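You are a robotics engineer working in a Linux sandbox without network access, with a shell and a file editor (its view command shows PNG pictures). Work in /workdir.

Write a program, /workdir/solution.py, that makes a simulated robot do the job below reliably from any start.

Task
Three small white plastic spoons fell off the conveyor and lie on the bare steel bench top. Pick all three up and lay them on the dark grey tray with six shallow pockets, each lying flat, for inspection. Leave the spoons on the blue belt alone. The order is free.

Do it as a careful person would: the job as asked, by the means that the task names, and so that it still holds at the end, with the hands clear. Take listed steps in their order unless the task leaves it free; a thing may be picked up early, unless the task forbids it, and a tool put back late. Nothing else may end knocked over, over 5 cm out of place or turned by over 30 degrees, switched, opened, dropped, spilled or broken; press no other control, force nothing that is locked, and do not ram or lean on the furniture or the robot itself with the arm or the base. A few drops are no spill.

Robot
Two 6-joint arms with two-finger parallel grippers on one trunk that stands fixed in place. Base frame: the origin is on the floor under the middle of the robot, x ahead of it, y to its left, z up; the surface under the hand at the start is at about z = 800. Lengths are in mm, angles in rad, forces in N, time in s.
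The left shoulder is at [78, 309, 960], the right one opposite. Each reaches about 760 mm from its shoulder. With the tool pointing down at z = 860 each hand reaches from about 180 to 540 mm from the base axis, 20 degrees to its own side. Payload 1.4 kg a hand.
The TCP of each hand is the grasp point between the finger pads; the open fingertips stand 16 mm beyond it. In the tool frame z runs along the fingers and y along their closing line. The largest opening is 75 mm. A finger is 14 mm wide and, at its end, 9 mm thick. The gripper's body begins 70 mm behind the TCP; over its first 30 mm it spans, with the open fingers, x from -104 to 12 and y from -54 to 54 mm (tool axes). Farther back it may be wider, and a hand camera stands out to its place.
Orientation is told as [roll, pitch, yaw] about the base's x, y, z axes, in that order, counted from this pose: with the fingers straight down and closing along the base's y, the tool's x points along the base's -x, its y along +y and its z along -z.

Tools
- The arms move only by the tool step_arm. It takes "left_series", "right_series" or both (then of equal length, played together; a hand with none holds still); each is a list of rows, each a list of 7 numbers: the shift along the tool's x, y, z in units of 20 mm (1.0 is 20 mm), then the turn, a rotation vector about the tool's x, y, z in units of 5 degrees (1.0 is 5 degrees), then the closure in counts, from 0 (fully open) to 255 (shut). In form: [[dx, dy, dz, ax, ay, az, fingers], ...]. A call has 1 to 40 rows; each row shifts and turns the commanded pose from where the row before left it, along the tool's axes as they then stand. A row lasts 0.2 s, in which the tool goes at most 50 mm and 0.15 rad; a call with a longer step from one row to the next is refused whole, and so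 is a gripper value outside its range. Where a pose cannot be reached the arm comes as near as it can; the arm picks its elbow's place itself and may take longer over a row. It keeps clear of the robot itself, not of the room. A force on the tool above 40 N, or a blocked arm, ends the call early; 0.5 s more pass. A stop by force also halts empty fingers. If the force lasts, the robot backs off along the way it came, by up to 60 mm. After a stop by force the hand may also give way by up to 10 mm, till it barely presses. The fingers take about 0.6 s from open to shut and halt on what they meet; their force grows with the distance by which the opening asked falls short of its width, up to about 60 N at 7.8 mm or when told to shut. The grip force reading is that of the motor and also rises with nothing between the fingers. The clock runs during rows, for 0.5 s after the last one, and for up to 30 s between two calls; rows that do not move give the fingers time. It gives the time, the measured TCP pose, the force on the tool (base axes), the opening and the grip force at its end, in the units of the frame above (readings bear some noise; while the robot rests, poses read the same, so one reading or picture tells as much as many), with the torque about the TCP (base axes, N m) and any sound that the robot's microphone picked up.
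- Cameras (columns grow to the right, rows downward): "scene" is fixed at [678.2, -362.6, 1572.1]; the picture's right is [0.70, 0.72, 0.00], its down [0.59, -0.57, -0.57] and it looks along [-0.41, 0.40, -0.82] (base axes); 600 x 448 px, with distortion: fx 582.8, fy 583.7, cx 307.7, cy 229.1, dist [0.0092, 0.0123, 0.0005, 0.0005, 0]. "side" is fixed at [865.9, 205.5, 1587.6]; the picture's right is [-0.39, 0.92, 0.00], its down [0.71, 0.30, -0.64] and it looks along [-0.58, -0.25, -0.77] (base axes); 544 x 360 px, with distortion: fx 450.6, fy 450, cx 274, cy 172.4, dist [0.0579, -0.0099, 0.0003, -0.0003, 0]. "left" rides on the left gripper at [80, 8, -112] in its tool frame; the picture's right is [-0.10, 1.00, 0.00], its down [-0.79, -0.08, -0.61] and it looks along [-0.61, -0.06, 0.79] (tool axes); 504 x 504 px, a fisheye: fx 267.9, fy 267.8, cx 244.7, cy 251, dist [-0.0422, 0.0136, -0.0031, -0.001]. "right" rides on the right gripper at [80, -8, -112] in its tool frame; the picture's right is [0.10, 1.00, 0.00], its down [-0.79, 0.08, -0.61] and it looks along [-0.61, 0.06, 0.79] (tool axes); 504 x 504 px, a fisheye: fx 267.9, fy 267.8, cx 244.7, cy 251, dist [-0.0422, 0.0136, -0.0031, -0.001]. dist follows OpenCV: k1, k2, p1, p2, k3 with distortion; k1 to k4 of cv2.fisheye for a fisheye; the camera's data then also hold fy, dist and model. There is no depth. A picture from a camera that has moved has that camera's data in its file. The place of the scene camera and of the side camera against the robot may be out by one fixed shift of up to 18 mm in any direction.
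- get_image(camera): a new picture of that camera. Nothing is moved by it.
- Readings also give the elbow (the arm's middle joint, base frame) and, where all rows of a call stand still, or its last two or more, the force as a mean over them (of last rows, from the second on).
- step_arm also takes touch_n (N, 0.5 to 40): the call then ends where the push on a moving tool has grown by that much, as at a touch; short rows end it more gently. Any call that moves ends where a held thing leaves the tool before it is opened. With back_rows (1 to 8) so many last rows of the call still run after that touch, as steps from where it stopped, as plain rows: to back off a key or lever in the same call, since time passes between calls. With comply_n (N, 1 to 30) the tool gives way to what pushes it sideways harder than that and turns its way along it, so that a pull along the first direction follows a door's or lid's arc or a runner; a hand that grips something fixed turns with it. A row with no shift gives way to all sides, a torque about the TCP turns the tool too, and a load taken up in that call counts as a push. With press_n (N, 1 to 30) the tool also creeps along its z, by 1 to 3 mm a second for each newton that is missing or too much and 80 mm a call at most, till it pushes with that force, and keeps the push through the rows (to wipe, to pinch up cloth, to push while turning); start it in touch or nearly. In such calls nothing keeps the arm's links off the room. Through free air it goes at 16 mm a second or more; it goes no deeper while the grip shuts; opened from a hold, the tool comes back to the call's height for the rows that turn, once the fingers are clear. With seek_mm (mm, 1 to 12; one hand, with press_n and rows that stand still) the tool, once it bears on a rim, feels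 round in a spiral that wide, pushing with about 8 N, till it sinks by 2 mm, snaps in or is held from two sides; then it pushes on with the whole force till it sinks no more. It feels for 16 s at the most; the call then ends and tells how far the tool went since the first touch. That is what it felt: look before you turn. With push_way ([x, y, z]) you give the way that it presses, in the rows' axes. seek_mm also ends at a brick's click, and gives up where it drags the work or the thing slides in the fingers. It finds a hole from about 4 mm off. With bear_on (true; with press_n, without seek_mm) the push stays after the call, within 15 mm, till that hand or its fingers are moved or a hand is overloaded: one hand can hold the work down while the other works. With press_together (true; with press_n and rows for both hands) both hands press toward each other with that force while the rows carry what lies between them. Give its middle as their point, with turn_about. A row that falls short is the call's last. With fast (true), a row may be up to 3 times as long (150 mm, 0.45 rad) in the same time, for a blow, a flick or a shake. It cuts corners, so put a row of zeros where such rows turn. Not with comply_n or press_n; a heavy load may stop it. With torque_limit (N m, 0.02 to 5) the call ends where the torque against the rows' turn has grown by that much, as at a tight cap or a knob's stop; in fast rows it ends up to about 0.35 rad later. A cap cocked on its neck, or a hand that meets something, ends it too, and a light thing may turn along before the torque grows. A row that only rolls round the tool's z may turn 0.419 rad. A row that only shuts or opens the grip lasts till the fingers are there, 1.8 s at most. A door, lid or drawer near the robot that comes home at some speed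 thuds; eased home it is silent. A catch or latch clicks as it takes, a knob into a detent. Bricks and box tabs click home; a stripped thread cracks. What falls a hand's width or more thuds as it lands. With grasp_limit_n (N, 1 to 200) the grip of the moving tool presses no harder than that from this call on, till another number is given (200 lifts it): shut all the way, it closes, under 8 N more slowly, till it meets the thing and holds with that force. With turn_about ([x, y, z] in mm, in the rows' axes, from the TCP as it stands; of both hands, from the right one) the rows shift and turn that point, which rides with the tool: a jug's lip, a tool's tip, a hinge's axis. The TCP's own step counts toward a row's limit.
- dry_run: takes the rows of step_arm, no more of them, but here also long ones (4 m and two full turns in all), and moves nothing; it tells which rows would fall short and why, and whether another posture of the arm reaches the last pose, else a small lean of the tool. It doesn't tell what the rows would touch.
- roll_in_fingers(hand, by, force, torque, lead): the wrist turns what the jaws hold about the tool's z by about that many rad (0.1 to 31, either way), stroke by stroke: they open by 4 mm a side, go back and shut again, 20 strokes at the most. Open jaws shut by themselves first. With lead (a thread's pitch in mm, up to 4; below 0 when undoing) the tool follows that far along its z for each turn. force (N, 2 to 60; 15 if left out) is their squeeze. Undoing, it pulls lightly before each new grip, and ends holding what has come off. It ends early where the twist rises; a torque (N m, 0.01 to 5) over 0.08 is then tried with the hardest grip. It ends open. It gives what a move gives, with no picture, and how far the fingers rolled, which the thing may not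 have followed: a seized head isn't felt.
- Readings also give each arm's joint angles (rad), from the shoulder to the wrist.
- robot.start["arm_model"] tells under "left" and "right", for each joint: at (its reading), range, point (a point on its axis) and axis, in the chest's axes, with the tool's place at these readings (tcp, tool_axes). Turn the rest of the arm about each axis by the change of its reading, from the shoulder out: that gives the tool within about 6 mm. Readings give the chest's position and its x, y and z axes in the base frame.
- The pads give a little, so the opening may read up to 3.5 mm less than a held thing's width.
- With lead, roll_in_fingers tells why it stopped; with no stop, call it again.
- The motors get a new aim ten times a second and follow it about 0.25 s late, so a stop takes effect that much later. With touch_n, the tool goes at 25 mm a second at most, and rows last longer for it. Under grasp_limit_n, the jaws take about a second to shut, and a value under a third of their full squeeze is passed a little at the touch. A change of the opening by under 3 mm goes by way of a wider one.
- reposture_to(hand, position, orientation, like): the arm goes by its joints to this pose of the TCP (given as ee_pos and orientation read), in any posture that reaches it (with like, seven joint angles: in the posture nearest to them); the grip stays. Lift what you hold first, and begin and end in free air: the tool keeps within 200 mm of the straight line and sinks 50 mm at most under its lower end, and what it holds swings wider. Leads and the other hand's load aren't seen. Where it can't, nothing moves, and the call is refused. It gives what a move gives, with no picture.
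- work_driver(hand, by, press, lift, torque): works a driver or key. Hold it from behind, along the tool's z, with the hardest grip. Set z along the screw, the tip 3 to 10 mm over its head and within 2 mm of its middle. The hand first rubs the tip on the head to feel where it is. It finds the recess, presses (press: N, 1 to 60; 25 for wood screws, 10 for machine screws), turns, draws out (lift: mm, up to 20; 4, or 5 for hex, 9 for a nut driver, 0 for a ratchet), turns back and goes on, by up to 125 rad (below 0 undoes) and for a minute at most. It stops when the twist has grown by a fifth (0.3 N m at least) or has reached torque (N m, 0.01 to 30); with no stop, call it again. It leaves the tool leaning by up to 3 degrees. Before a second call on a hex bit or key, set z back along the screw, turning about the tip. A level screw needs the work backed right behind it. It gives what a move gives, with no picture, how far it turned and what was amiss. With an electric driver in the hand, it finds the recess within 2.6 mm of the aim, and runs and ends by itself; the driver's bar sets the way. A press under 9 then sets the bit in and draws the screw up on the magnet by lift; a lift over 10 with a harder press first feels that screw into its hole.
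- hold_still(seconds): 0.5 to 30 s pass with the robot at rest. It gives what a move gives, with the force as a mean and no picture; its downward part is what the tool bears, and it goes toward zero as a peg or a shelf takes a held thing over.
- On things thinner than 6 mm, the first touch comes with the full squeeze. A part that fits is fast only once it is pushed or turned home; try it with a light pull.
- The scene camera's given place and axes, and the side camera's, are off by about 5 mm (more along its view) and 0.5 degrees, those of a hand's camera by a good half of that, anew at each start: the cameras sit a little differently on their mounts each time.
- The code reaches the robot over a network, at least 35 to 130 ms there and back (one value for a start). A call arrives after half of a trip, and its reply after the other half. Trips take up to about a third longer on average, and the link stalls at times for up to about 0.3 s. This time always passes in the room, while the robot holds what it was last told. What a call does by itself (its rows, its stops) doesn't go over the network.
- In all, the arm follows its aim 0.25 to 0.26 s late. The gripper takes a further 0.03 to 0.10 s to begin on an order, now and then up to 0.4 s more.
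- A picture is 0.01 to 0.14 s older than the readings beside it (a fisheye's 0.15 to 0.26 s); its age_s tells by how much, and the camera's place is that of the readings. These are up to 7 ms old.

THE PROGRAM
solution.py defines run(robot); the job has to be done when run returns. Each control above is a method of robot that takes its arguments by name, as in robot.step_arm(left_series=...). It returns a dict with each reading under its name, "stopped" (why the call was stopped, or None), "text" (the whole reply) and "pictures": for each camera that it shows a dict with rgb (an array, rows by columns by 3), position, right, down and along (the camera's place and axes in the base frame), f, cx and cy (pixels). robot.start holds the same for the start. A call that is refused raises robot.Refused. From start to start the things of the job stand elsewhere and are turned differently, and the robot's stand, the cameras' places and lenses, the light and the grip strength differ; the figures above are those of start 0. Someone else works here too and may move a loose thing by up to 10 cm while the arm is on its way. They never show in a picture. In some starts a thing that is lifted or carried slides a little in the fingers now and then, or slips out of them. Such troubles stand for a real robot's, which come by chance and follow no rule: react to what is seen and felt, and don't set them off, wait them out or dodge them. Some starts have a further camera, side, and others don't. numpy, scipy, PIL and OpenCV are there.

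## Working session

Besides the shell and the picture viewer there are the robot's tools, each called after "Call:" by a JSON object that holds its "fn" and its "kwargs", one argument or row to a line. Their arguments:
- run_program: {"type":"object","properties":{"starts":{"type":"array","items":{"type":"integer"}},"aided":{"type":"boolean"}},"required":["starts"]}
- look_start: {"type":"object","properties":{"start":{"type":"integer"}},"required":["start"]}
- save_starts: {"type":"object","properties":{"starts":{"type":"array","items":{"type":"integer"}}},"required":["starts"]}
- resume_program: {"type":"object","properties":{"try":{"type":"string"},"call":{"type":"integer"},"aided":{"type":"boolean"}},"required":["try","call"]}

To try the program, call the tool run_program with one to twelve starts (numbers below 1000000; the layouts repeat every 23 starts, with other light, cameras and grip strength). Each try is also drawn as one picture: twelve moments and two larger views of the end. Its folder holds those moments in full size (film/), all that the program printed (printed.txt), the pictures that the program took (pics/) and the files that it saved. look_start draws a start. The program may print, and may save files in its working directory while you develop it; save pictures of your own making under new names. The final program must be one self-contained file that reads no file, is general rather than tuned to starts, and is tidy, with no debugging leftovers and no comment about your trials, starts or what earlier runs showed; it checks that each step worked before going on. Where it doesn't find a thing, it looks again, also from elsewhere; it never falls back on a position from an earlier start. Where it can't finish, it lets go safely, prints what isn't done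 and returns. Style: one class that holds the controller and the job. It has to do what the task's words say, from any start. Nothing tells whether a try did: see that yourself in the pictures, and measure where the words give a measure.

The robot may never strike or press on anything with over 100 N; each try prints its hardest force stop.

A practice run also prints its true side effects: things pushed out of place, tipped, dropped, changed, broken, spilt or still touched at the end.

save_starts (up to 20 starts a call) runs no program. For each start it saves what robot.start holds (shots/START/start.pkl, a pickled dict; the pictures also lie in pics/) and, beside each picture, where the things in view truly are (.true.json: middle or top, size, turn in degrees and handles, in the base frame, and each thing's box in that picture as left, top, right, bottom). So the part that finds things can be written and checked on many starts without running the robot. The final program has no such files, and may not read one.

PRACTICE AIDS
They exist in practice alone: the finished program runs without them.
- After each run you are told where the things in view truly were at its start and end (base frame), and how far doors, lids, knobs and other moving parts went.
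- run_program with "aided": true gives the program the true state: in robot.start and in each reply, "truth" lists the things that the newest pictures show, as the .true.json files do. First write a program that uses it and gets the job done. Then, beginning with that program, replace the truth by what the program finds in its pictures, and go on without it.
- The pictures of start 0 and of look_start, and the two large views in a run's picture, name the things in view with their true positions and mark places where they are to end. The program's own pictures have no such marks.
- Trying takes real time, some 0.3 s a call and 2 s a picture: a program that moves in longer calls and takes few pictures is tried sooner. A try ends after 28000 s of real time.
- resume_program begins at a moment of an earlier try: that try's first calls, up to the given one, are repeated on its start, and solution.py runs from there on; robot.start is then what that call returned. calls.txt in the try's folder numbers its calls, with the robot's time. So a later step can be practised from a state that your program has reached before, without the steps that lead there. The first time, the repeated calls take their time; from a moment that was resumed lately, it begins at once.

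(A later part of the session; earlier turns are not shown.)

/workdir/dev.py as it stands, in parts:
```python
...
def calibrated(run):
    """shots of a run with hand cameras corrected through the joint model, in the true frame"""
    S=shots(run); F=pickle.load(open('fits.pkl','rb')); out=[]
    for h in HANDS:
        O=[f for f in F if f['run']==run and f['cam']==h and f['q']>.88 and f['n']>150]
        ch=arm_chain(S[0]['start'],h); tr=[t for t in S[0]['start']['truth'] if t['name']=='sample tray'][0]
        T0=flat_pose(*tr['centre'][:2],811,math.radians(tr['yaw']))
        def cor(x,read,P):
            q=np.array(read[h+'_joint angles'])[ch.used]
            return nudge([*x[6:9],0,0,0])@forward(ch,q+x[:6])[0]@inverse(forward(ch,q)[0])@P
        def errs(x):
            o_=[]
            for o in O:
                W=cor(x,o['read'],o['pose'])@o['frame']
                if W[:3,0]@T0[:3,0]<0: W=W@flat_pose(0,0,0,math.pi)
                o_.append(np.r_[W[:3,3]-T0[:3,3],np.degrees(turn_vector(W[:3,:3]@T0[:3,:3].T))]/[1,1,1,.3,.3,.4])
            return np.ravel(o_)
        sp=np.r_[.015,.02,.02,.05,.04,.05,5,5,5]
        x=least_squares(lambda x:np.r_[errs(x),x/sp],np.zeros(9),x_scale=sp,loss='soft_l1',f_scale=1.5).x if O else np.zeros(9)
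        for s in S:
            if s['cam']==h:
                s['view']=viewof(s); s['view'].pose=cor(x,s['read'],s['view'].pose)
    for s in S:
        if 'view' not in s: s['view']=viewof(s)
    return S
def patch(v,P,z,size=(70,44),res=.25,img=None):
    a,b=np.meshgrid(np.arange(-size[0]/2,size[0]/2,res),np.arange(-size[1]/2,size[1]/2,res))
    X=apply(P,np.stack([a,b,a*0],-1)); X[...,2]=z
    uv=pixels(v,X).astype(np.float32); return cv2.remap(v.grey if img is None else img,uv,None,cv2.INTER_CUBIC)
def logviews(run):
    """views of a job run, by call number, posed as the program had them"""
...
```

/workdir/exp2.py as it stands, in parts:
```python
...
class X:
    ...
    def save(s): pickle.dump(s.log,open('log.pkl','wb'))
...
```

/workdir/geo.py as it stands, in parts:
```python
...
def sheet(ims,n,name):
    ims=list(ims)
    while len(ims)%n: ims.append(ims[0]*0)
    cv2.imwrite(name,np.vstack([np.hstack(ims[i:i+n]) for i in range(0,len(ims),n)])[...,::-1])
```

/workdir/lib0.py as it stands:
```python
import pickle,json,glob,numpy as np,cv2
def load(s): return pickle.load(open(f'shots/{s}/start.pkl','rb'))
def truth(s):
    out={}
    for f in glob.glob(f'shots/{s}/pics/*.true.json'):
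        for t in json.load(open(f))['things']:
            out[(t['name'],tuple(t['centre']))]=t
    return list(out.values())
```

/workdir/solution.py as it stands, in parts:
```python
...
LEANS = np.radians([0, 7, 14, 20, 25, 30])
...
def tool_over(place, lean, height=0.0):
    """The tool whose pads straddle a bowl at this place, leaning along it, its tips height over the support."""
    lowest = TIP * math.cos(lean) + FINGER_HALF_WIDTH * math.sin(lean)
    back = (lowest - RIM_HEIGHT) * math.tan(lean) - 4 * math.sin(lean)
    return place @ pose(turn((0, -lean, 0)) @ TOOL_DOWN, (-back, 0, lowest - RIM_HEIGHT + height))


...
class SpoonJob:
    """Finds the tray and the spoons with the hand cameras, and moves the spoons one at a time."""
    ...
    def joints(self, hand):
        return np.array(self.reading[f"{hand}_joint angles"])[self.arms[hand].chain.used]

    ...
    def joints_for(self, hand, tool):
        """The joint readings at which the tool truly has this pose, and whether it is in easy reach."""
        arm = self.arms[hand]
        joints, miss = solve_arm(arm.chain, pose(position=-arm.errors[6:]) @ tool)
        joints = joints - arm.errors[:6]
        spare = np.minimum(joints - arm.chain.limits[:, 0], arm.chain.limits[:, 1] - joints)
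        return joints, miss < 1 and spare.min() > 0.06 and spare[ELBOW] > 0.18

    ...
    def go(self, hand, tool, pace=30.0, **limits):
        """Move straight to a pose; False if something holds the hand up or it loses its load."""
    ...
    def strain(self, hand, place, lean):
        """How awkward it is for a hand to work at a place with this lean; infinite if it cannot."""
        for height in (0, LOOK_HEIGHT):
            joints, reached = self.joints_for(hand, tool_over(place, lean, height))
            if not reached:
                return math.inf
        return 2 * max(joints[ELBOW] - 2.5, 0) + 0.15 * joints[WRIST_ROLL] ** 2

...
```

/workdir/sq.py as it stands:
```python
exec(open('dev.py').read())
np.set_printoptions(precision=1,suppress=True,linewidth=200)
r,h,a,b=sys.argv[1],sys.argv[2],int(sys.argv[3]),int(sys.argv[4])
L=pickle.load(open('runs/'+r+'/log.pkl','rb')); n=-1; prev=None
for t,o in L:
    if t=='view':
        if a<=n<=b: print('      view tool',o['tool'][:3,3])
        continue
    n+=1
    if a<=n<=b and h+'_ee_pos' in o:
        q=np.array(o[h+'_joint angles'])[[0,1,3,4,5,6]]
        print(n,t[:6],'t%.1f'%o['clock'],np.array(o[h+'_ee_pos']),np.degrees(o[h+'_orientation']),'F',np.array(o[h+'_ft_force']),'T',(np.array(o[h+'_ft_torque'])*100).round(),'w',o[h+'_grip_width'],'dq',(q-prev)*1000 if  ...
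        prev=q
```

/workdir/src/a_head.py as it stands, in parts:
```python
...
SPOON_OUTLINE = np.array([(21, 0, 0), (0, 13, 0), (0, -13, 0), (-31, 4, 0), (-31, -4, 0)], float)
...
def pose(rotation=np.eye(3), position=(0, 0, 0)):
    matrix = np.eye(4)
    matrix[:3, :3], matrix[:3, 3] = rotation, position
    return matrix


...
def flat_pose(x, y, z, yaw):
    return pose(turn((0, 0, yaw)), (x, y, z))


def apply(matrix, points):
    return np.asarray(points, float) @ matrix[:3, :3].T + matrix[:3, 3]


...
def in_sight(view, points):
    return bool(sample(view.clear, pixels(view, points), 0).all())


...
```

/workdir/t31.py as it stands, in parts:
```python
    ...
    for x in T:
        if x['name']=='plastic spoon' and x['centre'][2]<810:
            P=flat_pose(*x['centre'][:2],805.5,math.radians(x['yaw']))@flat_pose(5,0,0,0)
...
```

```bash
cd /workdir && cat > t32.py <<'E'
import pickle,glob,numpy as np,sys
for r in sorted(glob.glob('runs/'+sys.argv[1])):
    L=pickle.load(open(r+'/log.pkl','rb')); n=-1; T=[]
    for t,o in L:
        if t=='view': continue
        n+=1
        for h in ('left','right'):
            if h+'_ft_torque' in o: T.append((round(float(np.linalg.norm(o[h+'_ft_torque'])),2),n,h[0],round(o[h+'_ee_pos'][0]),round(o[h+'_ee_pos'][2])))
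    T.sort(reverse=True); print(r[5:],'p90 %.2f'%T[len(T)//10][0],*T[:4])
E
python t32.py '0[01][019]_*'
```

```text
009_start0 p90 0.10 (0.18, 69, 'r', 461, 817) (0.17, 82, 'r', 398, 828) (0.14, 171, 'l', 542, 816) (0.14, 169, 'l', 541, 816)
009_start16 p90 0.11 (0.21, 130, 'r', 427, 818) (0.19, 59, 'l', 528, 819) (0.17, 162, 'r', 403, 816) (0.16, 129, 'r', 427, 818)
009_start3 p90 0.11 (0.34, 56, 'r', 332, 820) (0.28, 133, 'r', 270, 819) (0.23, 132, 'r', 270, 820) (0.22, 55, 'r', 332, 820)
009_start5 p90 0.10 (0.16, 96, 'l', 465, 817) (0.15, 97, 'l', 465, 817) (0.14, 123, 'l', 303, 822) (0.14, 94, 'l', 465, 817)
009_start6 p90 0.10 (0.23, 99, 'r', 476, 818) (0.2, 134, 'l', 377, 817) (0.17, 98, 'r', 477, 818) (0.16, 133, 'l', 377, 817)
009_start8 p90 0.13 (0.33, 125, 'r', 224, 834) (0.27, 127, 'r', 227, 834) (0.26, 215, 'r', 472, 818) (0.25, 217, 'r', 472, 818)
010_start1 p90 0.09 (0.24, 149, 'l', 304, 816) (0.15, 9, 'l', 467, 957) (0.14, 127, 'l', 488, 837) (0.14, 102, 'l', 286, 842)
010_start10 p90 0.10 (0.21, 98, 'r', 358, 819) (0.19, 97, 'r', 360, 819) (0.16, 135, 'l', 423, 816) (0.13, 59, 'r', 345, 817)
010_start11 p90 0.10 (0.3, 54, 'r', 324, 819) (0.23, 56, 'r', 324, 819) (0.22, 53, 'r', 324, 819) (0.18, 52, 'r', 324, 819)
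010_start12 p90 0.11 (0.16, 109, 'r', 296, 817) (0.16, 54, 'l', 506, 819) (0.15, 136, 'r', 414, 832) (0.15, 55, 'l', 505, 819)
010_start2 p90 0.10 (0.84, 277, 'r', 542, 921) (0.18, 154, 'r', 526, 916) (0.16, 221, 'l', 462, 954) (0.14, 254, 'r', 422, 904)
010_start4 p90 0.10 (0.13, 16, 'l', 286, 916) (0.13, 2, 'l', 350, 955) (0.12, 142, 'r', 300, 925) (0.12, 133, 'r', 305, 838)
010_start7 p90 0.09 (0.2, 110, 'l', 388, 816) (0.14, 190, 'r', 288, 817) (0.14, 111, 'l', 388, 816) (0.13, 112, 'l', 388, 817)
010_start9 p90 0.09 (0.22, 134, 'r', 394, 818) (0.22, 103, 'r', 486, 818) (0.19, 102, 'r', 486, 817) (0.17, 101, 'r', 486, 817)
011_start13 p90 0.11 (0.15, 72, 'l', 263, 827) (0.13, 34, 'l', 273, 991) (0.13, 26, 'r', 496, 958) (0.13, 7, 'r', 251, 991)
011_start14 p90 0.10 (0.25, 140, 'l', 363, 820) (0.23, 141, 'l', 363, 820) (0.16, 139, 'l', 363, 820) (0.15, 192, 'l', 256, 984)
011_start15 p90 0.09 (0.15, 60, 'r', 468, 818) (0.14, 57, 'r', 470, 821) (0.13, 178, 'l', 352, 864) (0.13, 59, 'r', 468, 818)
011_start17 p90 0.11 (0.48, 187, 'r', 427, 865) (0.47, 188, 'r', 429, 864) (0.46, 184, 'r', 426, 871) (0.45, 185, 'r', 424, 869)
011_start18 p90 0.51 (4.77, 212, 'r', 500, 831) (4.7, 213, 'r', 500, 831) (4.7, 211, 'r', 500, 832) (4.58, 210, 'r', 500, 832)
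011_start19 p90 0.09 (0.28, 129, 'r', 345, 816) (0.19, 128, 'r', 345, 816) (0.17, 205, 'l', 424, 817) (0.17, 201, 'l', 426, 817)
011_start21 p90 0.08 (0.21, 75, 'r', 383, 816) (0.14, 133, 'r', 492, 816) (0.13, 135, 'r', 492, 816) (0.13, 71, 'r', 383, 817)
011_start22 p90 0.11 (2.91, 109, 'r', 452, 860) (2.49, 108, 'r', 453, 870) (1.8, 107, 'r', 454, 871) (0.84, 177, 'r', 416, 880)
```

```bash
cd /workdir && cat > t33.py <<'E'
exec(open('dev.py').read())
# rectified patches of upside-down spoons
out=[];S=[]
for r in ('011_start18','011_start22','010_start2'):
    V=logviews('runs/'+r); tr=None
    for k,v in V.items():
        for x in v.truth or []:
            if x['name']=='sample tray': tr=x
        if v.tray0 is None or tr is None: continue
        off=v.tray0[:2,3]-tr['centre'][:2]
        for x in v.truth or []:
            if x['name']=='plastic spoon' and x['tilt']>90 and 790<x['centre'][2]<830 and x['centre'][0]<600:
                P=flat_pose(*(x['centre'][:2]+off),x['centre'][2],math.radians(x['yaw']))
                d=np.linalg.norm(P[:3,3]-v.pose[:3,3])
                if d<290 and in_sight(v,apply(P,SPOON_OUTLINE*.8)):
                    im=patch(v,P,x['centre'][2],(80,56),.3); im=np.clip((im-im.mean())*2.5+140,0,255).astype(np.uint8); im=cv2.cvtColor(im,cv2.COLOR_GRAY2RGB)
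                    cv2.putText(im,f"{r[9:]} {k} t{x['tilt']} d{d:.0f}",(2,12),0,.4,(255,0,0)); out.append(im)
print(len(out)); sheet(out[:49],7,'v/a.png')
E
python t33.py
```

```text
66
```

View /workdir/v/a.png

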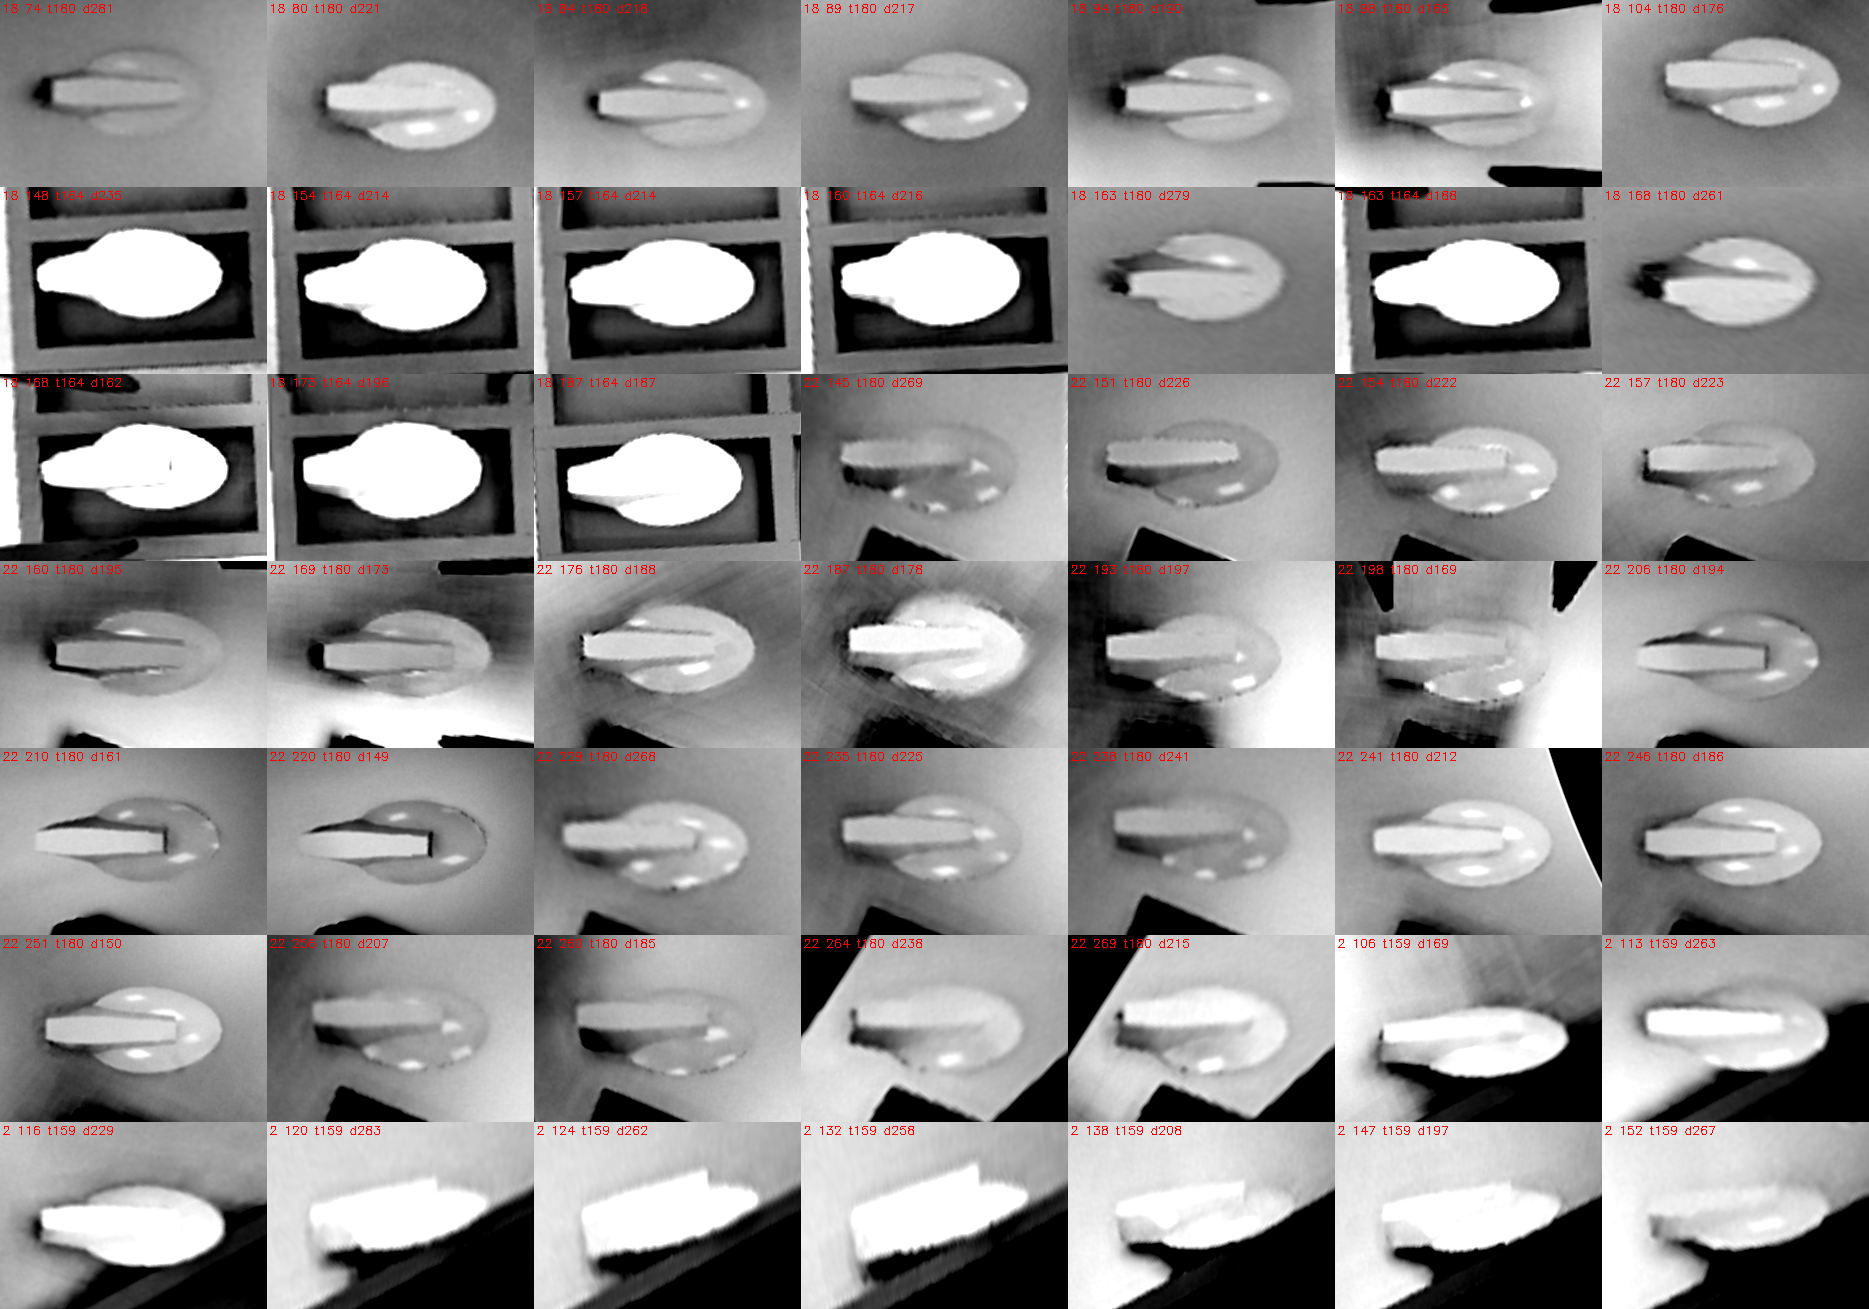

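```bash
cd /workdir && python sq.py 011_start17 right 181 194 | cut -c1-130; python sq.py 011_start22 right 104 112| cut -c1-130;  python sq.py 011_start22 right 172 186| cut -c1-130; python sq.py 010_start2 right 275 280| cut -c1-130; grep -h -o "turned.*" /dev/null; python - <<'E'
import pickle
L=pickle.load(open('/workdir/runs/011_start22/log.pkl','rb')); n=-1
for t,o in L:
    if t=='view': continue
    n+=1
    if n in (107,108,109,177): print(n,o['left_ee_pos'],o['right_joint angles'],o['right_elbow'])
print(L[0][1]['arm_model']['right']['range'])
E
```

```text
181 step_a t231.5 [425.6  38.5 877.9] [-4.2 -3.4 84.9] F [ 3.2  5.2 -0.1] T [ 22. -14.   1.] w 39.8 dq 
182 step_a t232.5 [420.1  32.8 876.2] [-3.5 -2.6 78.2] F [-3.5 -2.2 -1.2] T [ 17. -11.   6.] w 39.8 dq [ -7. -12.  31.   0.   5. 1
183 step_a t233.5 [419.5  30.7 874.3] [-3.5 -2.9 71. ] F [ 0.5  0.  -0.4] T [ 17. -14.   6.] w 39.8 dq [ -9.   7.  -9.   0.   9. 1
184 step_a t234.2 [426.1  34.3 871.3] [-3.9 -4.5 68. ] F [-4.  -3.2 -0.9] T [ 32. -33.   3.] w 39.8 dq [ -9.  28. -43.  -9.  -2.  
185 step_a t235.0 [424.3  32.3 868.7] [-3.5 -4.1 64.8] F [-4.9 -4.3 -1.1] T [ 32. -32.   3.] w 39.8 dq [-3.  2.  7.  0.  0. 52.]
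186 step_a t235.7 [426.2  32.9 869.7] [-3.4 -5.  61.4] F [-4.6 -3.6  0.1] T [ 27. -35.   4.] w 39.8 dq [ -9.   3. -14.  -1.  -2.  
187 step_a t236.8 [426.8  31.9 865.2] [-2.9 -5.2 54.9] F [-4.7 -4.1  0.4] T [ 34. -34.   3.] w 39.8 dq [-10.  14. -11.  -2.   2. 1
188 step_a t237.8 [429.4  31.9 864.5] [-2.4 -6.  48.1] F [-5.2 -3.7  1.1] T [ 29. -36.   6.] w 39.8 dq [-13.  12. -23.   2.  -2. 1
189 step_a t238.7 [428.7  29.9 861.1] [-1.8 -5.6 41.5] F [-2.4 -1.9 -1. ] T [ 27. -24.   8.] w 39.8 dq [-10.   0.  16.  -6.   2. 1
190 hold_s t239.8 [428.8  29.9 861.1] [-1.8 -5.6 41.5] F [-1.7 -1.2  0.2] T [ 24. -29.   5.] w 39.8 dq [0. 0. 0. 0. 0. 0.]
      view tool [422.2  22.6 859.4]
192 step_a t240.9 [427.7  29.6 861.6] [-1.9 -5.4 41.5] F [ 5.2  4.  -2.3] T [ 26. -26.   4.] w 39.8 dq [ 0. -5.  7.  2.  2.  0.]
193 step_a t241.7 [421.3  23.3 873.4] [-1.6 -4.4 41.4] F [ 5.2  6.1 -0.6] T [  9. -12.  -1.] w 39.8 dq [ -2. -56.  66.   7.  -7.  
194 step_a t242.5 [426.2  26.9 873.7] [-1.8 -5.8 41.3] F [-3.7 -3.3 -0.3] T [ 15. -11.   2.] w 39.8 dq [  0.  14. -29.  -7.   5.  
104 hold_s t138.6 [451.3 -37.5 879.8] [-0.6 -4.1 41.2] F [-0.3 -0.6  0.6] T [-3. -3. -5.] w 40.0 dq 
      view tool [438.9 -43.4 876.3]
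106 step_a t140.4 [453.8 -36.9 873.4] [-2.  -6.4 41.3] F [6.4 4.2 8.7] T [ 14. -79.  -6.] w 40.0 dq [   5.  -66.  149. -126.   19.
107 step_a t142.4 [454.4 -38.5 870.9] [-2.  -5.7 41.1] F [-13.1  -6.6  14.1] T [  52. -172.  -15.] w 39.6 dq [ -3.  19. -27.  21. 
108 step_a t144.2 [453.1 -36.3 869.5] [-1.8 -5.5 41.1] F [-9.8 -6.1 22.1] T [  68. -239.  -16.] w 39.6 dq [  5.   9. -10.   5.  -1
109 step_a t145.8 [452.5 -36.7 859.7] [-2.2 -6.1 41.1] F [-9.8 -5.6 27.7] T [  69. -282.  -24.] w 39.6 dq [  2. -24.  84. -70.   5
110 step_a t146.9 [453.2 -41.  872.1] [-3.6 -6.7 40.6] F [-3.6 -3.   2.6] T [  3. -24.  -9.] w 40.2 dq [ -2. -32.  12.   9.  24.  
111 hold_s t148.0 [453.3 -40.8 872.2] [-3.5 -6.7 40.6] F [-4.6 -3.3  3.3] T [  4. -42.  -8.] w 39.8 dq [ 0.  0.  0. -2.  0.  0.]
      view tool [441.  -46.9 867.9]
172 step_a t213.3 [418.7  76.9 881.4] [-7.9 -6.3 93.4] F [ 0.3  1.4 -1.2] T [ 61. -46.   1.] w 40.0 dq 
173 step_a t214.2 [417.1  75.2 880.1] [-7.7 -6.3 89.9] F [ 1.1  2.6 -1.3] T [ 57. -40.   2.] w 40.0 dq [ 0.  0.  5.  0.  7. 60.]
174 hold_s t215.2 [416.4  75.2 879.6] [-7.6 -6.2 90. ] F [ 0.3 -0.5 -1.3] T [ 61. -45.   0.] w 40.0 dq [0. 0. 2. 0. 0. 0.]
175 hold_s t216.3 [416.4  75.1 879.5] [-7.6 -6.2 89.9] F [-0.9 -0.2 -0.3] T [ 63. -45.   5.] w 40.0 dq [0. 2. 0. 0. 0. 0.]
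      view tool [404.9  64.1 873.3]
177 step_a t217.2 [416.1  73.8 879.6] [-8.  -6.2 86.9] F [-2.9 -1.8  0.1] T [ 66. -52.   5.] w 40.0 dq [ 0.  2. -7.  2. 14. 52.]
178 step_a t218.0 [413.1  71.5 876. ] [-7.5 -5.7 83.5] F [-0.7  0.2 -1.3] T [ 58. -44.   5.] w 40.0 dq [ 0.  0. 18.  0.  7. 58.]
179 step_a t218.8 [412.6  70.7 876.2] [-7.6 -6.1 80.1] F [-2.4 -1.1 -1.8] T [ 59. -46.   3.] w 40.0 dq [-3.  0. -2. -2.  7. 57.]
180 step_a t219.5 [404.6  58.9 867.1] [-5.7 -3.3 76.9] F [-5.1 -4.8 -2.7] T [ 39. -34.  -1.] w 40.0 dq [ -6. -13.  63.  11.   2.  
181 step_a t220.3 [411.3  65.3 874.1] [-6.8 -5.8 75.5] F [ 0.4  1.  -0.5] T [ 43. -38.   5.] w 40.0 dq [ -5.   6. -42. -11.   0.  
182 step_a t221.1 [410.9  63.2 868.6] [-6.3 -5.6 72.4] F [ 1.1  0.7 -1.1] T [ 44. -39.   0.] w 40.0 dq [-5. 10.  2. -2. -2. 47.]
183 step_a t221.9 [416.1  65.8 870.2] [-6.4 -7.4 69.3] F [-2.  -1.5 -1.3] T [ 56. -53.   1.] w 40.0 dq [ -9.  12. -34.  -5.  -4.  
184 step_a t222.7 [415.7  65.1 869.8] [-6.  -7.7 66.3] F [ 0.3  0.4 -1.1] T [ 49. -50.   1.] w 40.0 dq [-5. -2.  4. -2.  2. 49.]
185 step_a t223.4 [417.1  65.6 867.4] [-5.7 -8.2 63.3] F [-1.9 -0.9 -1.7] T [ 58. -55.   2.] w 40.0 dq [ -3.  18. -26.   4.   0.  
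186 hold_s t224.5 [417.1  65.6 867.4] [-5.7 -8.2 63.3] F [-1.6 -0.6 -1.8] T [ 53. -51.   2.] w 40.0 dq [-2.  0.  0.  0.  0.  0.]
      view tool [221.1 -20.6 908.1]
276 step_a t422.0 [ 231.  -328.4  989.2] [ 1.4  4.9 -1. ] F [1.  1.2 0.3] T [-3. -2.  0.] w 40.1 dq 
277 step_a t425.6 [ 542.2 -327.2  921.1] [  1.  -14.4  -2.8] F [-28.3  -1.9  15.2] T [ 45. -54.  46.] w 39.7 dq [   82.   962. -10
278 step_a t426.6 [ 514.5 -326.1  917.4] [ 1.2 -7.3 -2.2] F [ 0.   0.1 -0.1] T [ 2.  8. -1.] w 40.2 dq [ -2.  14. -10. 122.  -6. -
279 hold_s t427.7 [ 520.7 -326.9  916.3] [ 1.2 -8.9 -2.2] F [-6.9  0.7 -1.1] T [  2. -11.   7.] w 40.2 dq [  0.  -2.   5. -31.   0
280 hold_s t428.7 [ 520.7 -326.8  916.4] [ 1.2 -8.9 -2.2] F [-6.4  1.1 -1.9] T [ 1. -9.  8.] w 40.2 dq [0. 0. 0. 0. 0. 0.]
107 [257.3, 326.9, 990.6] [0.604, 0.984, 0.0, 0.792, 1.262, 1.593, -0.112] [254.1, -166.1, 1104.1]
108 [257.3, 326.8, 990.6] [0.609, 0.993, 0.0, 0.782, 1.267, 1.592, -0.108] [256.4, -163.6, 1100.2]
109 [257.3, 326.9, 990.6] [0.611, 0.969, 0.0, 0.866, 1.197, 1.597, -0.106] [254.3, -162.6, 1111.1]
177 [257.6, 326.9, 990.5] [0.876, 1.21, 0.0, 0.328, 1.433, 1.618, -0.637] [232.1, -95.2, 1054.8]
[[-2.58309, 3.01942], [-1.53589, 2.05949], [0.0, 0.0], [0.03491, 3.05433], [-1.53589, 1.53589], [0.03491, 3.10669], [-2.05949, 2.05949]]
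```

```bash
cd /workdir && python sq.py 011_start17 right 160 181 | cut -c1-150; sed -n 160,182p runs/011_start17/calls.txt | cut -c1-200;  python - <<'E'
import pickle
L=pickle.load(open('/workdir/runs/011_start17/log.pkl','rb')); n=-1
for t,o in L:
    if t=='view': continue
    n+=1
    if 160<=n<=181 and 'right_elbow' in o: print(n,o['right_joint angles'],o['right_elbow'])
E
```

```text
160 step_a t211.4 [422.   29.6 859.7] [  0.3   0.  140.6] F [ 2.5  1.2 -1.1] T [ 1.  7. -7.] w 39.8 dq 
161 step_a t212.4 [424.4  33.2 882.3] [ -3.5   0.7 141.1] F [7.7 9.5 0.9] T [-3.  7. -5.] w 39.8 dq [  4. -76.  53. -44.   9.  -3.]
162 step_a t213.2 [424.5  31.9 878.8] [ -2.5   0.5 140.8] F [ -8.9 -10.2  -1. ] T [ 1. -2.  5.] w 39.8 dq [ -2.  22. -25.  21.  -2.   3.]
163 hold_s t214.2 [425.1  31.5 877.4] [ -2.4   0.5 140.7] F [-4.3 -4.1  0.1] T [2. 1. 4.] w 39.8 dq [-2.  2.  0.  0.  0.  0.]
164 hold_s t215.3 [425.1  31.5 877.3] [ -2.4   0.5 140.7] F [-4.  -4.1  0. ] T [1. 1. 3.] w 39.8 dq [0. 0. 0. 0. 0. 0.]
      view tool [419.2  20.9 874.5]
166 step_a t217.3 [424.5  30.6 846.6] [ -2.1   0.5 140.6] F [1.4 1.5 1.7] T [-6.  7. -4.] w 39.8 dq [   0.   16.   93. -104.    0.    2.]
167 step_a t218.2 [422.8  32.2 839. ] [ -1.7   0.4 141. ] F [-5.5 -7.   0.3] T [ 2.  0. -3.] w 39.8 dq [  4.  12.   7. -13.  -2.  -3.]
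168 step_a t219.1 [425.   30.  841.7] [ -1.7   0.8 140.9] F [-5.4 -6.5 -0.5] T [ 4.  0. -2.] w 39.8 dq [-4.  0. -9. 11.  7. -4.]
169 step_a t219.9 [424.2  32.6 845.7] [ -1.7   0.6 141.1] F [-5.  -4.3 -0.2] T [ 3. -5.  3.] w 39.8 dq [  4.   2. -17.  16.  -3.   2.]
170 step_a t220.8 [423.7  30.6 840.4] [ -1.6   0.5 140.5] F [-5.8 -6.1  0.7] T [ 0. -4.  9.] w 39.8 dq [ -4.   0.  19. -18.  -2.   7.]
171 step_a t221.8 [426.   32.4 844. ] [ -2.1   0.5 140.7] F [3.5 4.5 0.9] T [-5. -1. -3.] w 39.8 dq [  0.   0. -16.   7.   0.  -5.]
172 step_a t222.7 [420.5  30.2 839.5] [ -0.8   0.4 141.1] F [-1.6 -1.4  0.4] T [-4. -5.  2.] w 39.8 dq [ 4.  2. 14.  7.  0.  0.]
173 hold_s t223.8 [420.6  30.1 839.6] [ -0.8   0.4 141.1] F [1.4 0.  0.1] T [-3. -3. -4.] w 39.8 dq [0. 0. 0. 0. 0. 0.]
      view tool [414.6  19.4 837. ]
175 step_a t225.6 [422.7  31.1 878.4] [ -1.3   0.5 141.1] F [ 5.8  6.7 -0.3] T [-4. -4. -7.] w 39.8 dq [   0.  -16. -124.  131.    0.   -2.]
176 step_a t227.6 [427.1  39.5 885.1] [-4.1 -2.3 98.5] F [-6.  -5.9 -1.3] T [ 26. -20.   6.] w 39.8 dq [ -13.  244. -499.  196.    5.  731.]
177 step_a t228.4 [425.5  38.9 883.2] [-3.9 -2.5 95.2] F [-4.3 -4.7 -1.2] T [ 23. -20.   4.] w 39.8 dq [-3.  5. -4.  0.  0. 56.]
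178 step_a t229.1 [424.3  37.6 882.2] [-3.7 -2.7 91.7] F [ 0.1  1.4 -0.3] T [ 21. -14.   5.] w 39.8 dq [-4.  4. -1.  0.  0. 58.]
179 hold_s t230.2 [424.2  37.5 882.1] [-3.7 -2.7 91.7] F [0.3 0.8 0.6] T [ 18. -13.   7.] w 39.8 dq [0. 0. 0. 0. 0. 0.]
      view tool [417.5  28.4 879.9]
181 step_a t231.5 [425.6  38.5 877.9] [-4.2 -3.4 84.9] F [ 3.2  5.2 -0.1] T [ 22. -14.   1.] w 39.8 dq [ -3.  24. -33.  -4.   9. 113.]
160 211.4 s step_arm
161 212.4 s step_arm
162 213.2 s step_arm
163 214.2 s hold_still
164 215.3 s hold_still
165 215.3 s get_image
166 217.3 s step_arm
167 218.2 s step_arm
168 219.1 s step_arm
169 219.9 s step_arm
170 220.8 s step_arm
171 221.8 s step_arm
172 222.7 s step_arm
173 223.8 s hold_still
174 223.8 s get_image
175 225.6 s step_arm
176 227.6 s step_arm
177 228.4 s step_arm
178 229.1 s step_arm
179 230.2 s hold_still
180 230.2 s get_image
181 231.5 s step_arm
182 232.5 s step_arm
160 [0.829, 0.949, 0.0, 0.916, 1.281, 1.571, -1.627] [218.7, -125.8, 1116.2]
161 [0.833, 0.873, 0.0, 0.969, 1.237, 1.58, -1.63] [212.3, -136.2, 1130.4]
162 [0.831, 0.895, 0.0, 0.944, 1.258, 1.578, -1.627] [209.8, -135.7, 1123.3]
163 [0.829, 0.897, 0.0, 0.944, 1.258, 1.578, -1.627] [212.7, -133.2, 1122.0]
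164 [0.829, 0.897, 0.0, 0.944, 1.258, 1.578, -1.627] [212.7, -133.2, 1122.0]
166 [0.829, 0.913, 0.0, 1.037, 1.154, 1.578, -1.625] [214.9, -129.1, 1122.2]
167 [0.833, 0.925, 0.0, 1.044, 1.141, 1.576, -1.628] [216.6, -127.9, 1119.3]
168 [0.829, 0.925, 0.0, 1.035, 1.152, 1.583, -1.632] [214.6, -129.6, 1117.6]
169 [0.833, 0.927, 0.0, 1.018, 1.168, 1.58, -1.63] [215.2, -132.8, 1118.2]
170 [0.829, 0.927, 0.0, 1.037, 1.15, 1.578, -1.623] [214.5, -130.9, 1116.3]
171 [0.829, 0.927, 0.0, 1.021, 1.157, 1.578, -1.628] [214.5, -130.9, 1116.3]
172 [0.833, 0.929, 0.0, 1.035, 1.164, 1.578, -1.628] [216.8, -128.4, 1119.0]
173 [0.833, 0.929, 0.0, 1.035, 1.164, 1.578, -1.628] [216.8, -128.4, 1119.0]
175 [0.833, 0.913, 0.0, 0.911, 1.295, 1.578, -1.63] [213.8, -134.1, 1125.5]
176 [0.82, 1.157, 0.0, 0.412, 1.491, 1.583, -0.899] [237.9, -107.1, 1065.8]
177 [0.817, 1.162, 0.0, 0.408, 1.491, 1.583, -0.843] [239.3, -108.8, 1061.9]
178 [0.813, 1.166, 0.0, 0.407, 1.491, 1.583, -0.785] [241.1, -108.2, 1063.8]
179 [0.813, 1.166, 0.0, 0.407, 1.491, 1.583, -0.785] [241.1, -108.2, 1063.8]
181 [0.81, 1.19, 0.0, 0.374, 1.487, 1.592, -0.672] [243.8, -110.0, 1060.0]
```

```bash
cd /workdir && cat src/[a-d]_*.py > solution.py && cat >> solution.py <<'E'

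def run(robot):
    np.set_printoptions(precision=2, suppress=True, linewidth=200)
    st = dict(robot.start)
    if 'arm_model' not in st:
        import pickle; s0 = pickle.load(open('/workdir/shots/17/start.pkl', 'rb')); st['arm_model'] = s0['arm_model']
    class R:
        start = st
        def __getattr__(s, n): return getattr(robot, n)
    j = SpoonJob(R()); h = 'right'
    place = flat_pose(426, 30, 805.5, math.radians(48))
    for lean in LEANS:
        print(lean, j.strain(h, place, lean), j.joints_for(h, tool_over(place, lean, 55)))
    lean = next(l for l in LEANS if j.strain(h, place, l) < 1)
    j.go(h, tool_over(place, lean, 55)); print(j.reading['text'][:900]); print(j.joints(h))
E
```

```text
(no output)
```

Call:
{"fn": "resume_program", "kwargs": {
  "try": "011_start17",
  "call": 175,
  "aided": true
}}

```text
start 17: the program ran to its end; ended at 228 s after 1 calls; force stops 0; side effects: none; picture: runs/012_start17/film.png
truly, at the start (base frame, mm): plastic spoon middle [350.0, 135.0, 803.0], turned 110.0 degrees; sample tray middle [323.0, -30.0, 805.0], turned 73.0 degrees; plastic spoon middle [271.0, -306.0, 803.0], turned 97.0 degrees; plastic spoon middle [287.0, -172.0, 803.0], turned -98.0 degrees; sample cup middle [486.0, 300.0, 828.0], turned -90.0 degrees; scrap cup middle [525.0, -485.0, 828.0], turned -90.0 degrees; measuring wheel middle [665.0, -6.0, 932.0], turned to -0.0 degrees (shut 0.0, open 360.0); catch tray middle [604.0, -171.0, 825.0], turned -90.0 degrees; encoder arm middle [681.0, 32.0, 929.0], turned to -0.0 degrees (shut 0.0, open 100.0); start button middle [522.0, -605.0, 874.0], slid to -0.0 (shut 0.0, open 4.0); tare key middle [473.0, 407.0, 836.0], slid to -0.0 (shut 0.0, open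 2.0)
truly, at the end (base frame, mm): plastic spoon middle [250.0, 27.0, 803.0], turned 34.0 degrees; sample tray middle [323.0, -30.0, 805.0], turned 73.0 degrees; plastic spoon middle [270.0, -366.0, 803.0], turned 104.0 degrees; plastic spoon middle [430.0, 32.0, 803.0], turned 175.0 degrees; tare key middle [473.0, 407.0, 836.0], slid to -0.0 (shut 0.0, open 2.0); sample cup middle [486.0, 300.0, 828.0], turned -90.0 degrees; measuring wheel middle [665.0, -6.0, 932.0], turned to -0.0 degrees (shut 0.0, open 360.0); encoder arm middle [681.0, 32.0, 929.0], turned to -0.0 degrees (shut 0.0, open 100.0); bench scale middle [541.0, 450.0, 821.0], turned -90.0 degrees; catch tray middle [604.0, -171.0, 825.0], turned -90.0 degrees; tub lid middle [611.0, 305.0, 856.0], turned -90.0 degrees; batch tub middle [611.0, 305.0, 829.0], turned -90.0 degrees; plastic spoon middle [717.0, -159.0, 903.0], turned -125.0 degrees; batch card middle [491.0, 625.0, 801.0], turned -86.0 degrees; marker pen middle [651.0, 570.0, 809.0], turned -10.0 degrees; plastic spoon middle [761.0, -221.0, 907.0], turned 76.0 degrees
truly, parts that move: measuring wheel turns from 0 (shut) to 360 (open) degrees: -0 at the start, -0 to -0 on the way, -0 at the end; encoder arm turns from 0 (shut) to 100 (open) degrees: -0 at the start, -0 to -0 on the way, -0 at the end; start button slides from 0 (shut) to 4 (open) mm: -0 at the start, -0 to -0 on the way, -0 at the end; tare key slides from 0 (shut) to 2 (open) mm: -0 at the start, -0 to -0 on the way, -0 at the end; pressure knob turns from 0 (shut) to 180 (open) degrees: 180 at the start, 180 to 180 on the way, 180 at the end; speed dial turns from 0 (shut) to 120 (open) degrees: 0 at the start, 0 to 0 on the way, 0 at the end
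0.0 inf (array([ 0.74,  1.38,  0.03,  1.54,  1.57, -0.1 ]), False)
0.12217304763960307 0.001458914992913856 (array([ 0.74,  1.12,  0.53,  1.37,  1.56, -0.1 ]), np.True_)
0.24434609527920614 0.0015217209277308757 (array([ 0.73,  0.88,  0.98,  1.04,  1.55, -0.1 ]), np.True_)
0.3490658503988659 0.001544543691971605 (array([ 0.73,  0.75,  1.22,  0.83,  1.53, -0.1 ]), np.True_)
0.4363323129985824 0.0015380367813167077 (array([ 0.73,  0.66,  1.38,  0.66,  1.52, -0.1 ]), np.True_)
0.5235987755982988 0.001505867234369164 (array([ 0.72,  0.59,  1.53,  0.5 ,  1.51, -0.1 ]), np.True_)
clock: 228.4
left_ee_pos: [376.2, 335.2, 1011.3]
left_orientation: [0.038, -0.061, -0.358]
left_ft_force: [-1.8, 0.1, -0.6]
left_ft_torque: [0.03, -0.04, 0.05]
left_grip_width: 39.8
left_grasp_force: 0.1
left_joint angles: [-0.051, 0.276, 0.0, 1.379, 1.417, 1.583, -0.407]
left_elbow: [153.4, 307.0, 1213.6]
right_ee_pos: [423.8, 32.4, 871.9]
right_orientation: [0.008, -0.124, 0.847]
right_ft_force: [-7.5, -6.5, -1.3]
right_ft_torque: [0.09, -0.02, 0.06]
right_grip_width: 39.2
right_grasp_force: 0.1
right_joint angles: [0.742, 1.126, 0.0, 0.517, 1.377, 1.55, -0.103]
right_elbow: [252.7, -124.5, 1072.6]
right joints allow a turn about the tool's z of: [2.094, -1.92]
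chest position: [-0.0, -0.1, 960.1]
chest axes: [[1.0, 0.0, 0.0], [0.0, 1.0, 0.0], [0.0, 0.0, 1.0]]
[ 0.74  1.13  0.52  1.38  1.55 -0.1 ]
```

```bash
cd /workdir && grep -l goal -r shots/*/pics/*.json start0 | head -3; cat > t34.py <<'E'
import pickle,glob,numpy as np,sys
for r in sorted(glob.glob('runs/'+sys.argv[1])):
    L=pickle.load(open(r+'/log.pkl','rb')); n=-1; Q=[];V=[]
    for t,o in L:
        for h in ('left','right'):
            if h+'_ft_torque' in o: (Q if o[h+'_ee_pos'][2]<835 else V).append(o[h+'_joint angles'])
    Q=np.array(Q);V=np.array(V); print(r[5:],'work: elbow %.2f..%.2f pitch max %.2f roll %.2f | views: elbow %.2f pitch %.2f'%(Q[:,3].min(),Q[:,3].max(),Q[:,4].max(),abs(Q[:,6]).max(),V[:,3].min(),V[:,4].max()))
E
python t34.py '0[01][09]_*'; python - <<'E'
from PIL import Image
a=Image.open('/workdir/runs/010_start2/film.png').crop((180,830,590,960)).resize((1230,390),Image.LANCZOS)
b=Image.open('/workdir/start0/pics/000_side.png').convert('RGB').crop((130,160,544,320)).resize((1242,480),Image.LANCZOS)
o=Image.new('RGB',(1242,870)); o.paste(a,(0,0)); o.paste(b,(0,390)); o.save('/workdir/v/a.png')
E
```

```text
009_start0 work: elbow 0.83..1.80 pitch max 1.24 roll 1.08 | views: elbow 0.62 pitch 1.48
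009_start16 work: elbow 0.84..2.05 pitch max 1.12 roll 1.27 | views: elbow 0.42 pitch 1.45
009_start3 work: elbow 1.07..2.48 pitch max 1.15 roll 1.03 | views: elbow 0.85 pitch 1.46
009_start5 work: elbow 1.00..1.49 pitch max 1.16 roll 0.67 | views: elbow 0.57 pitch 1.47
009_start6 work: elbow 0.79..1.76 pitch max 1.27 roll 1.00 | views: elbow 0.62 pitch 1.46
009_start8 work: elbow 0.92..2.39 pitch max 1.16 roll 1.45 | views: elbow 0.68 pitch 1.46
010_start1 work: elbow 0.68..1.97 pitch max 1.08 roll 0.78 | views: elbow 0.68 pitch 1.45
010_start10 work: elbow 0.89..2.16 pitch max 1.25 roll 1.24 | views: elbow 0.55 pitch 1.51
010_start11 work: elbow 1.11..2.36 pitch max 1.07 roll 1.28 | views: elbow 0.81 pitch 1.42
010_start12 work: elbow 0.87..2.15 pitch max 1.24 roll 1.17 | views: elbow 0.53 pitch 1.52
010_start2 work: elbow 0.97..2.15 pitch max 1.21 roll 1.52 | views: elbow 0.48 pitch 1.50
010_start4 work: elbow 1.41..2.12 pitch max 0.93 roll 0.84 | views: elbow 0.96 pitch 1.44
010_start7 work: elbow 0.92..1.98 pitch max 1.19 roll 1.21 | views: elbow 0.67 pitch 1.44
010_start9 work: elbow 1.15..1.97 pitch max 1.07 roll 0.90 | views: elbow 0.89 pitch 1.38
```

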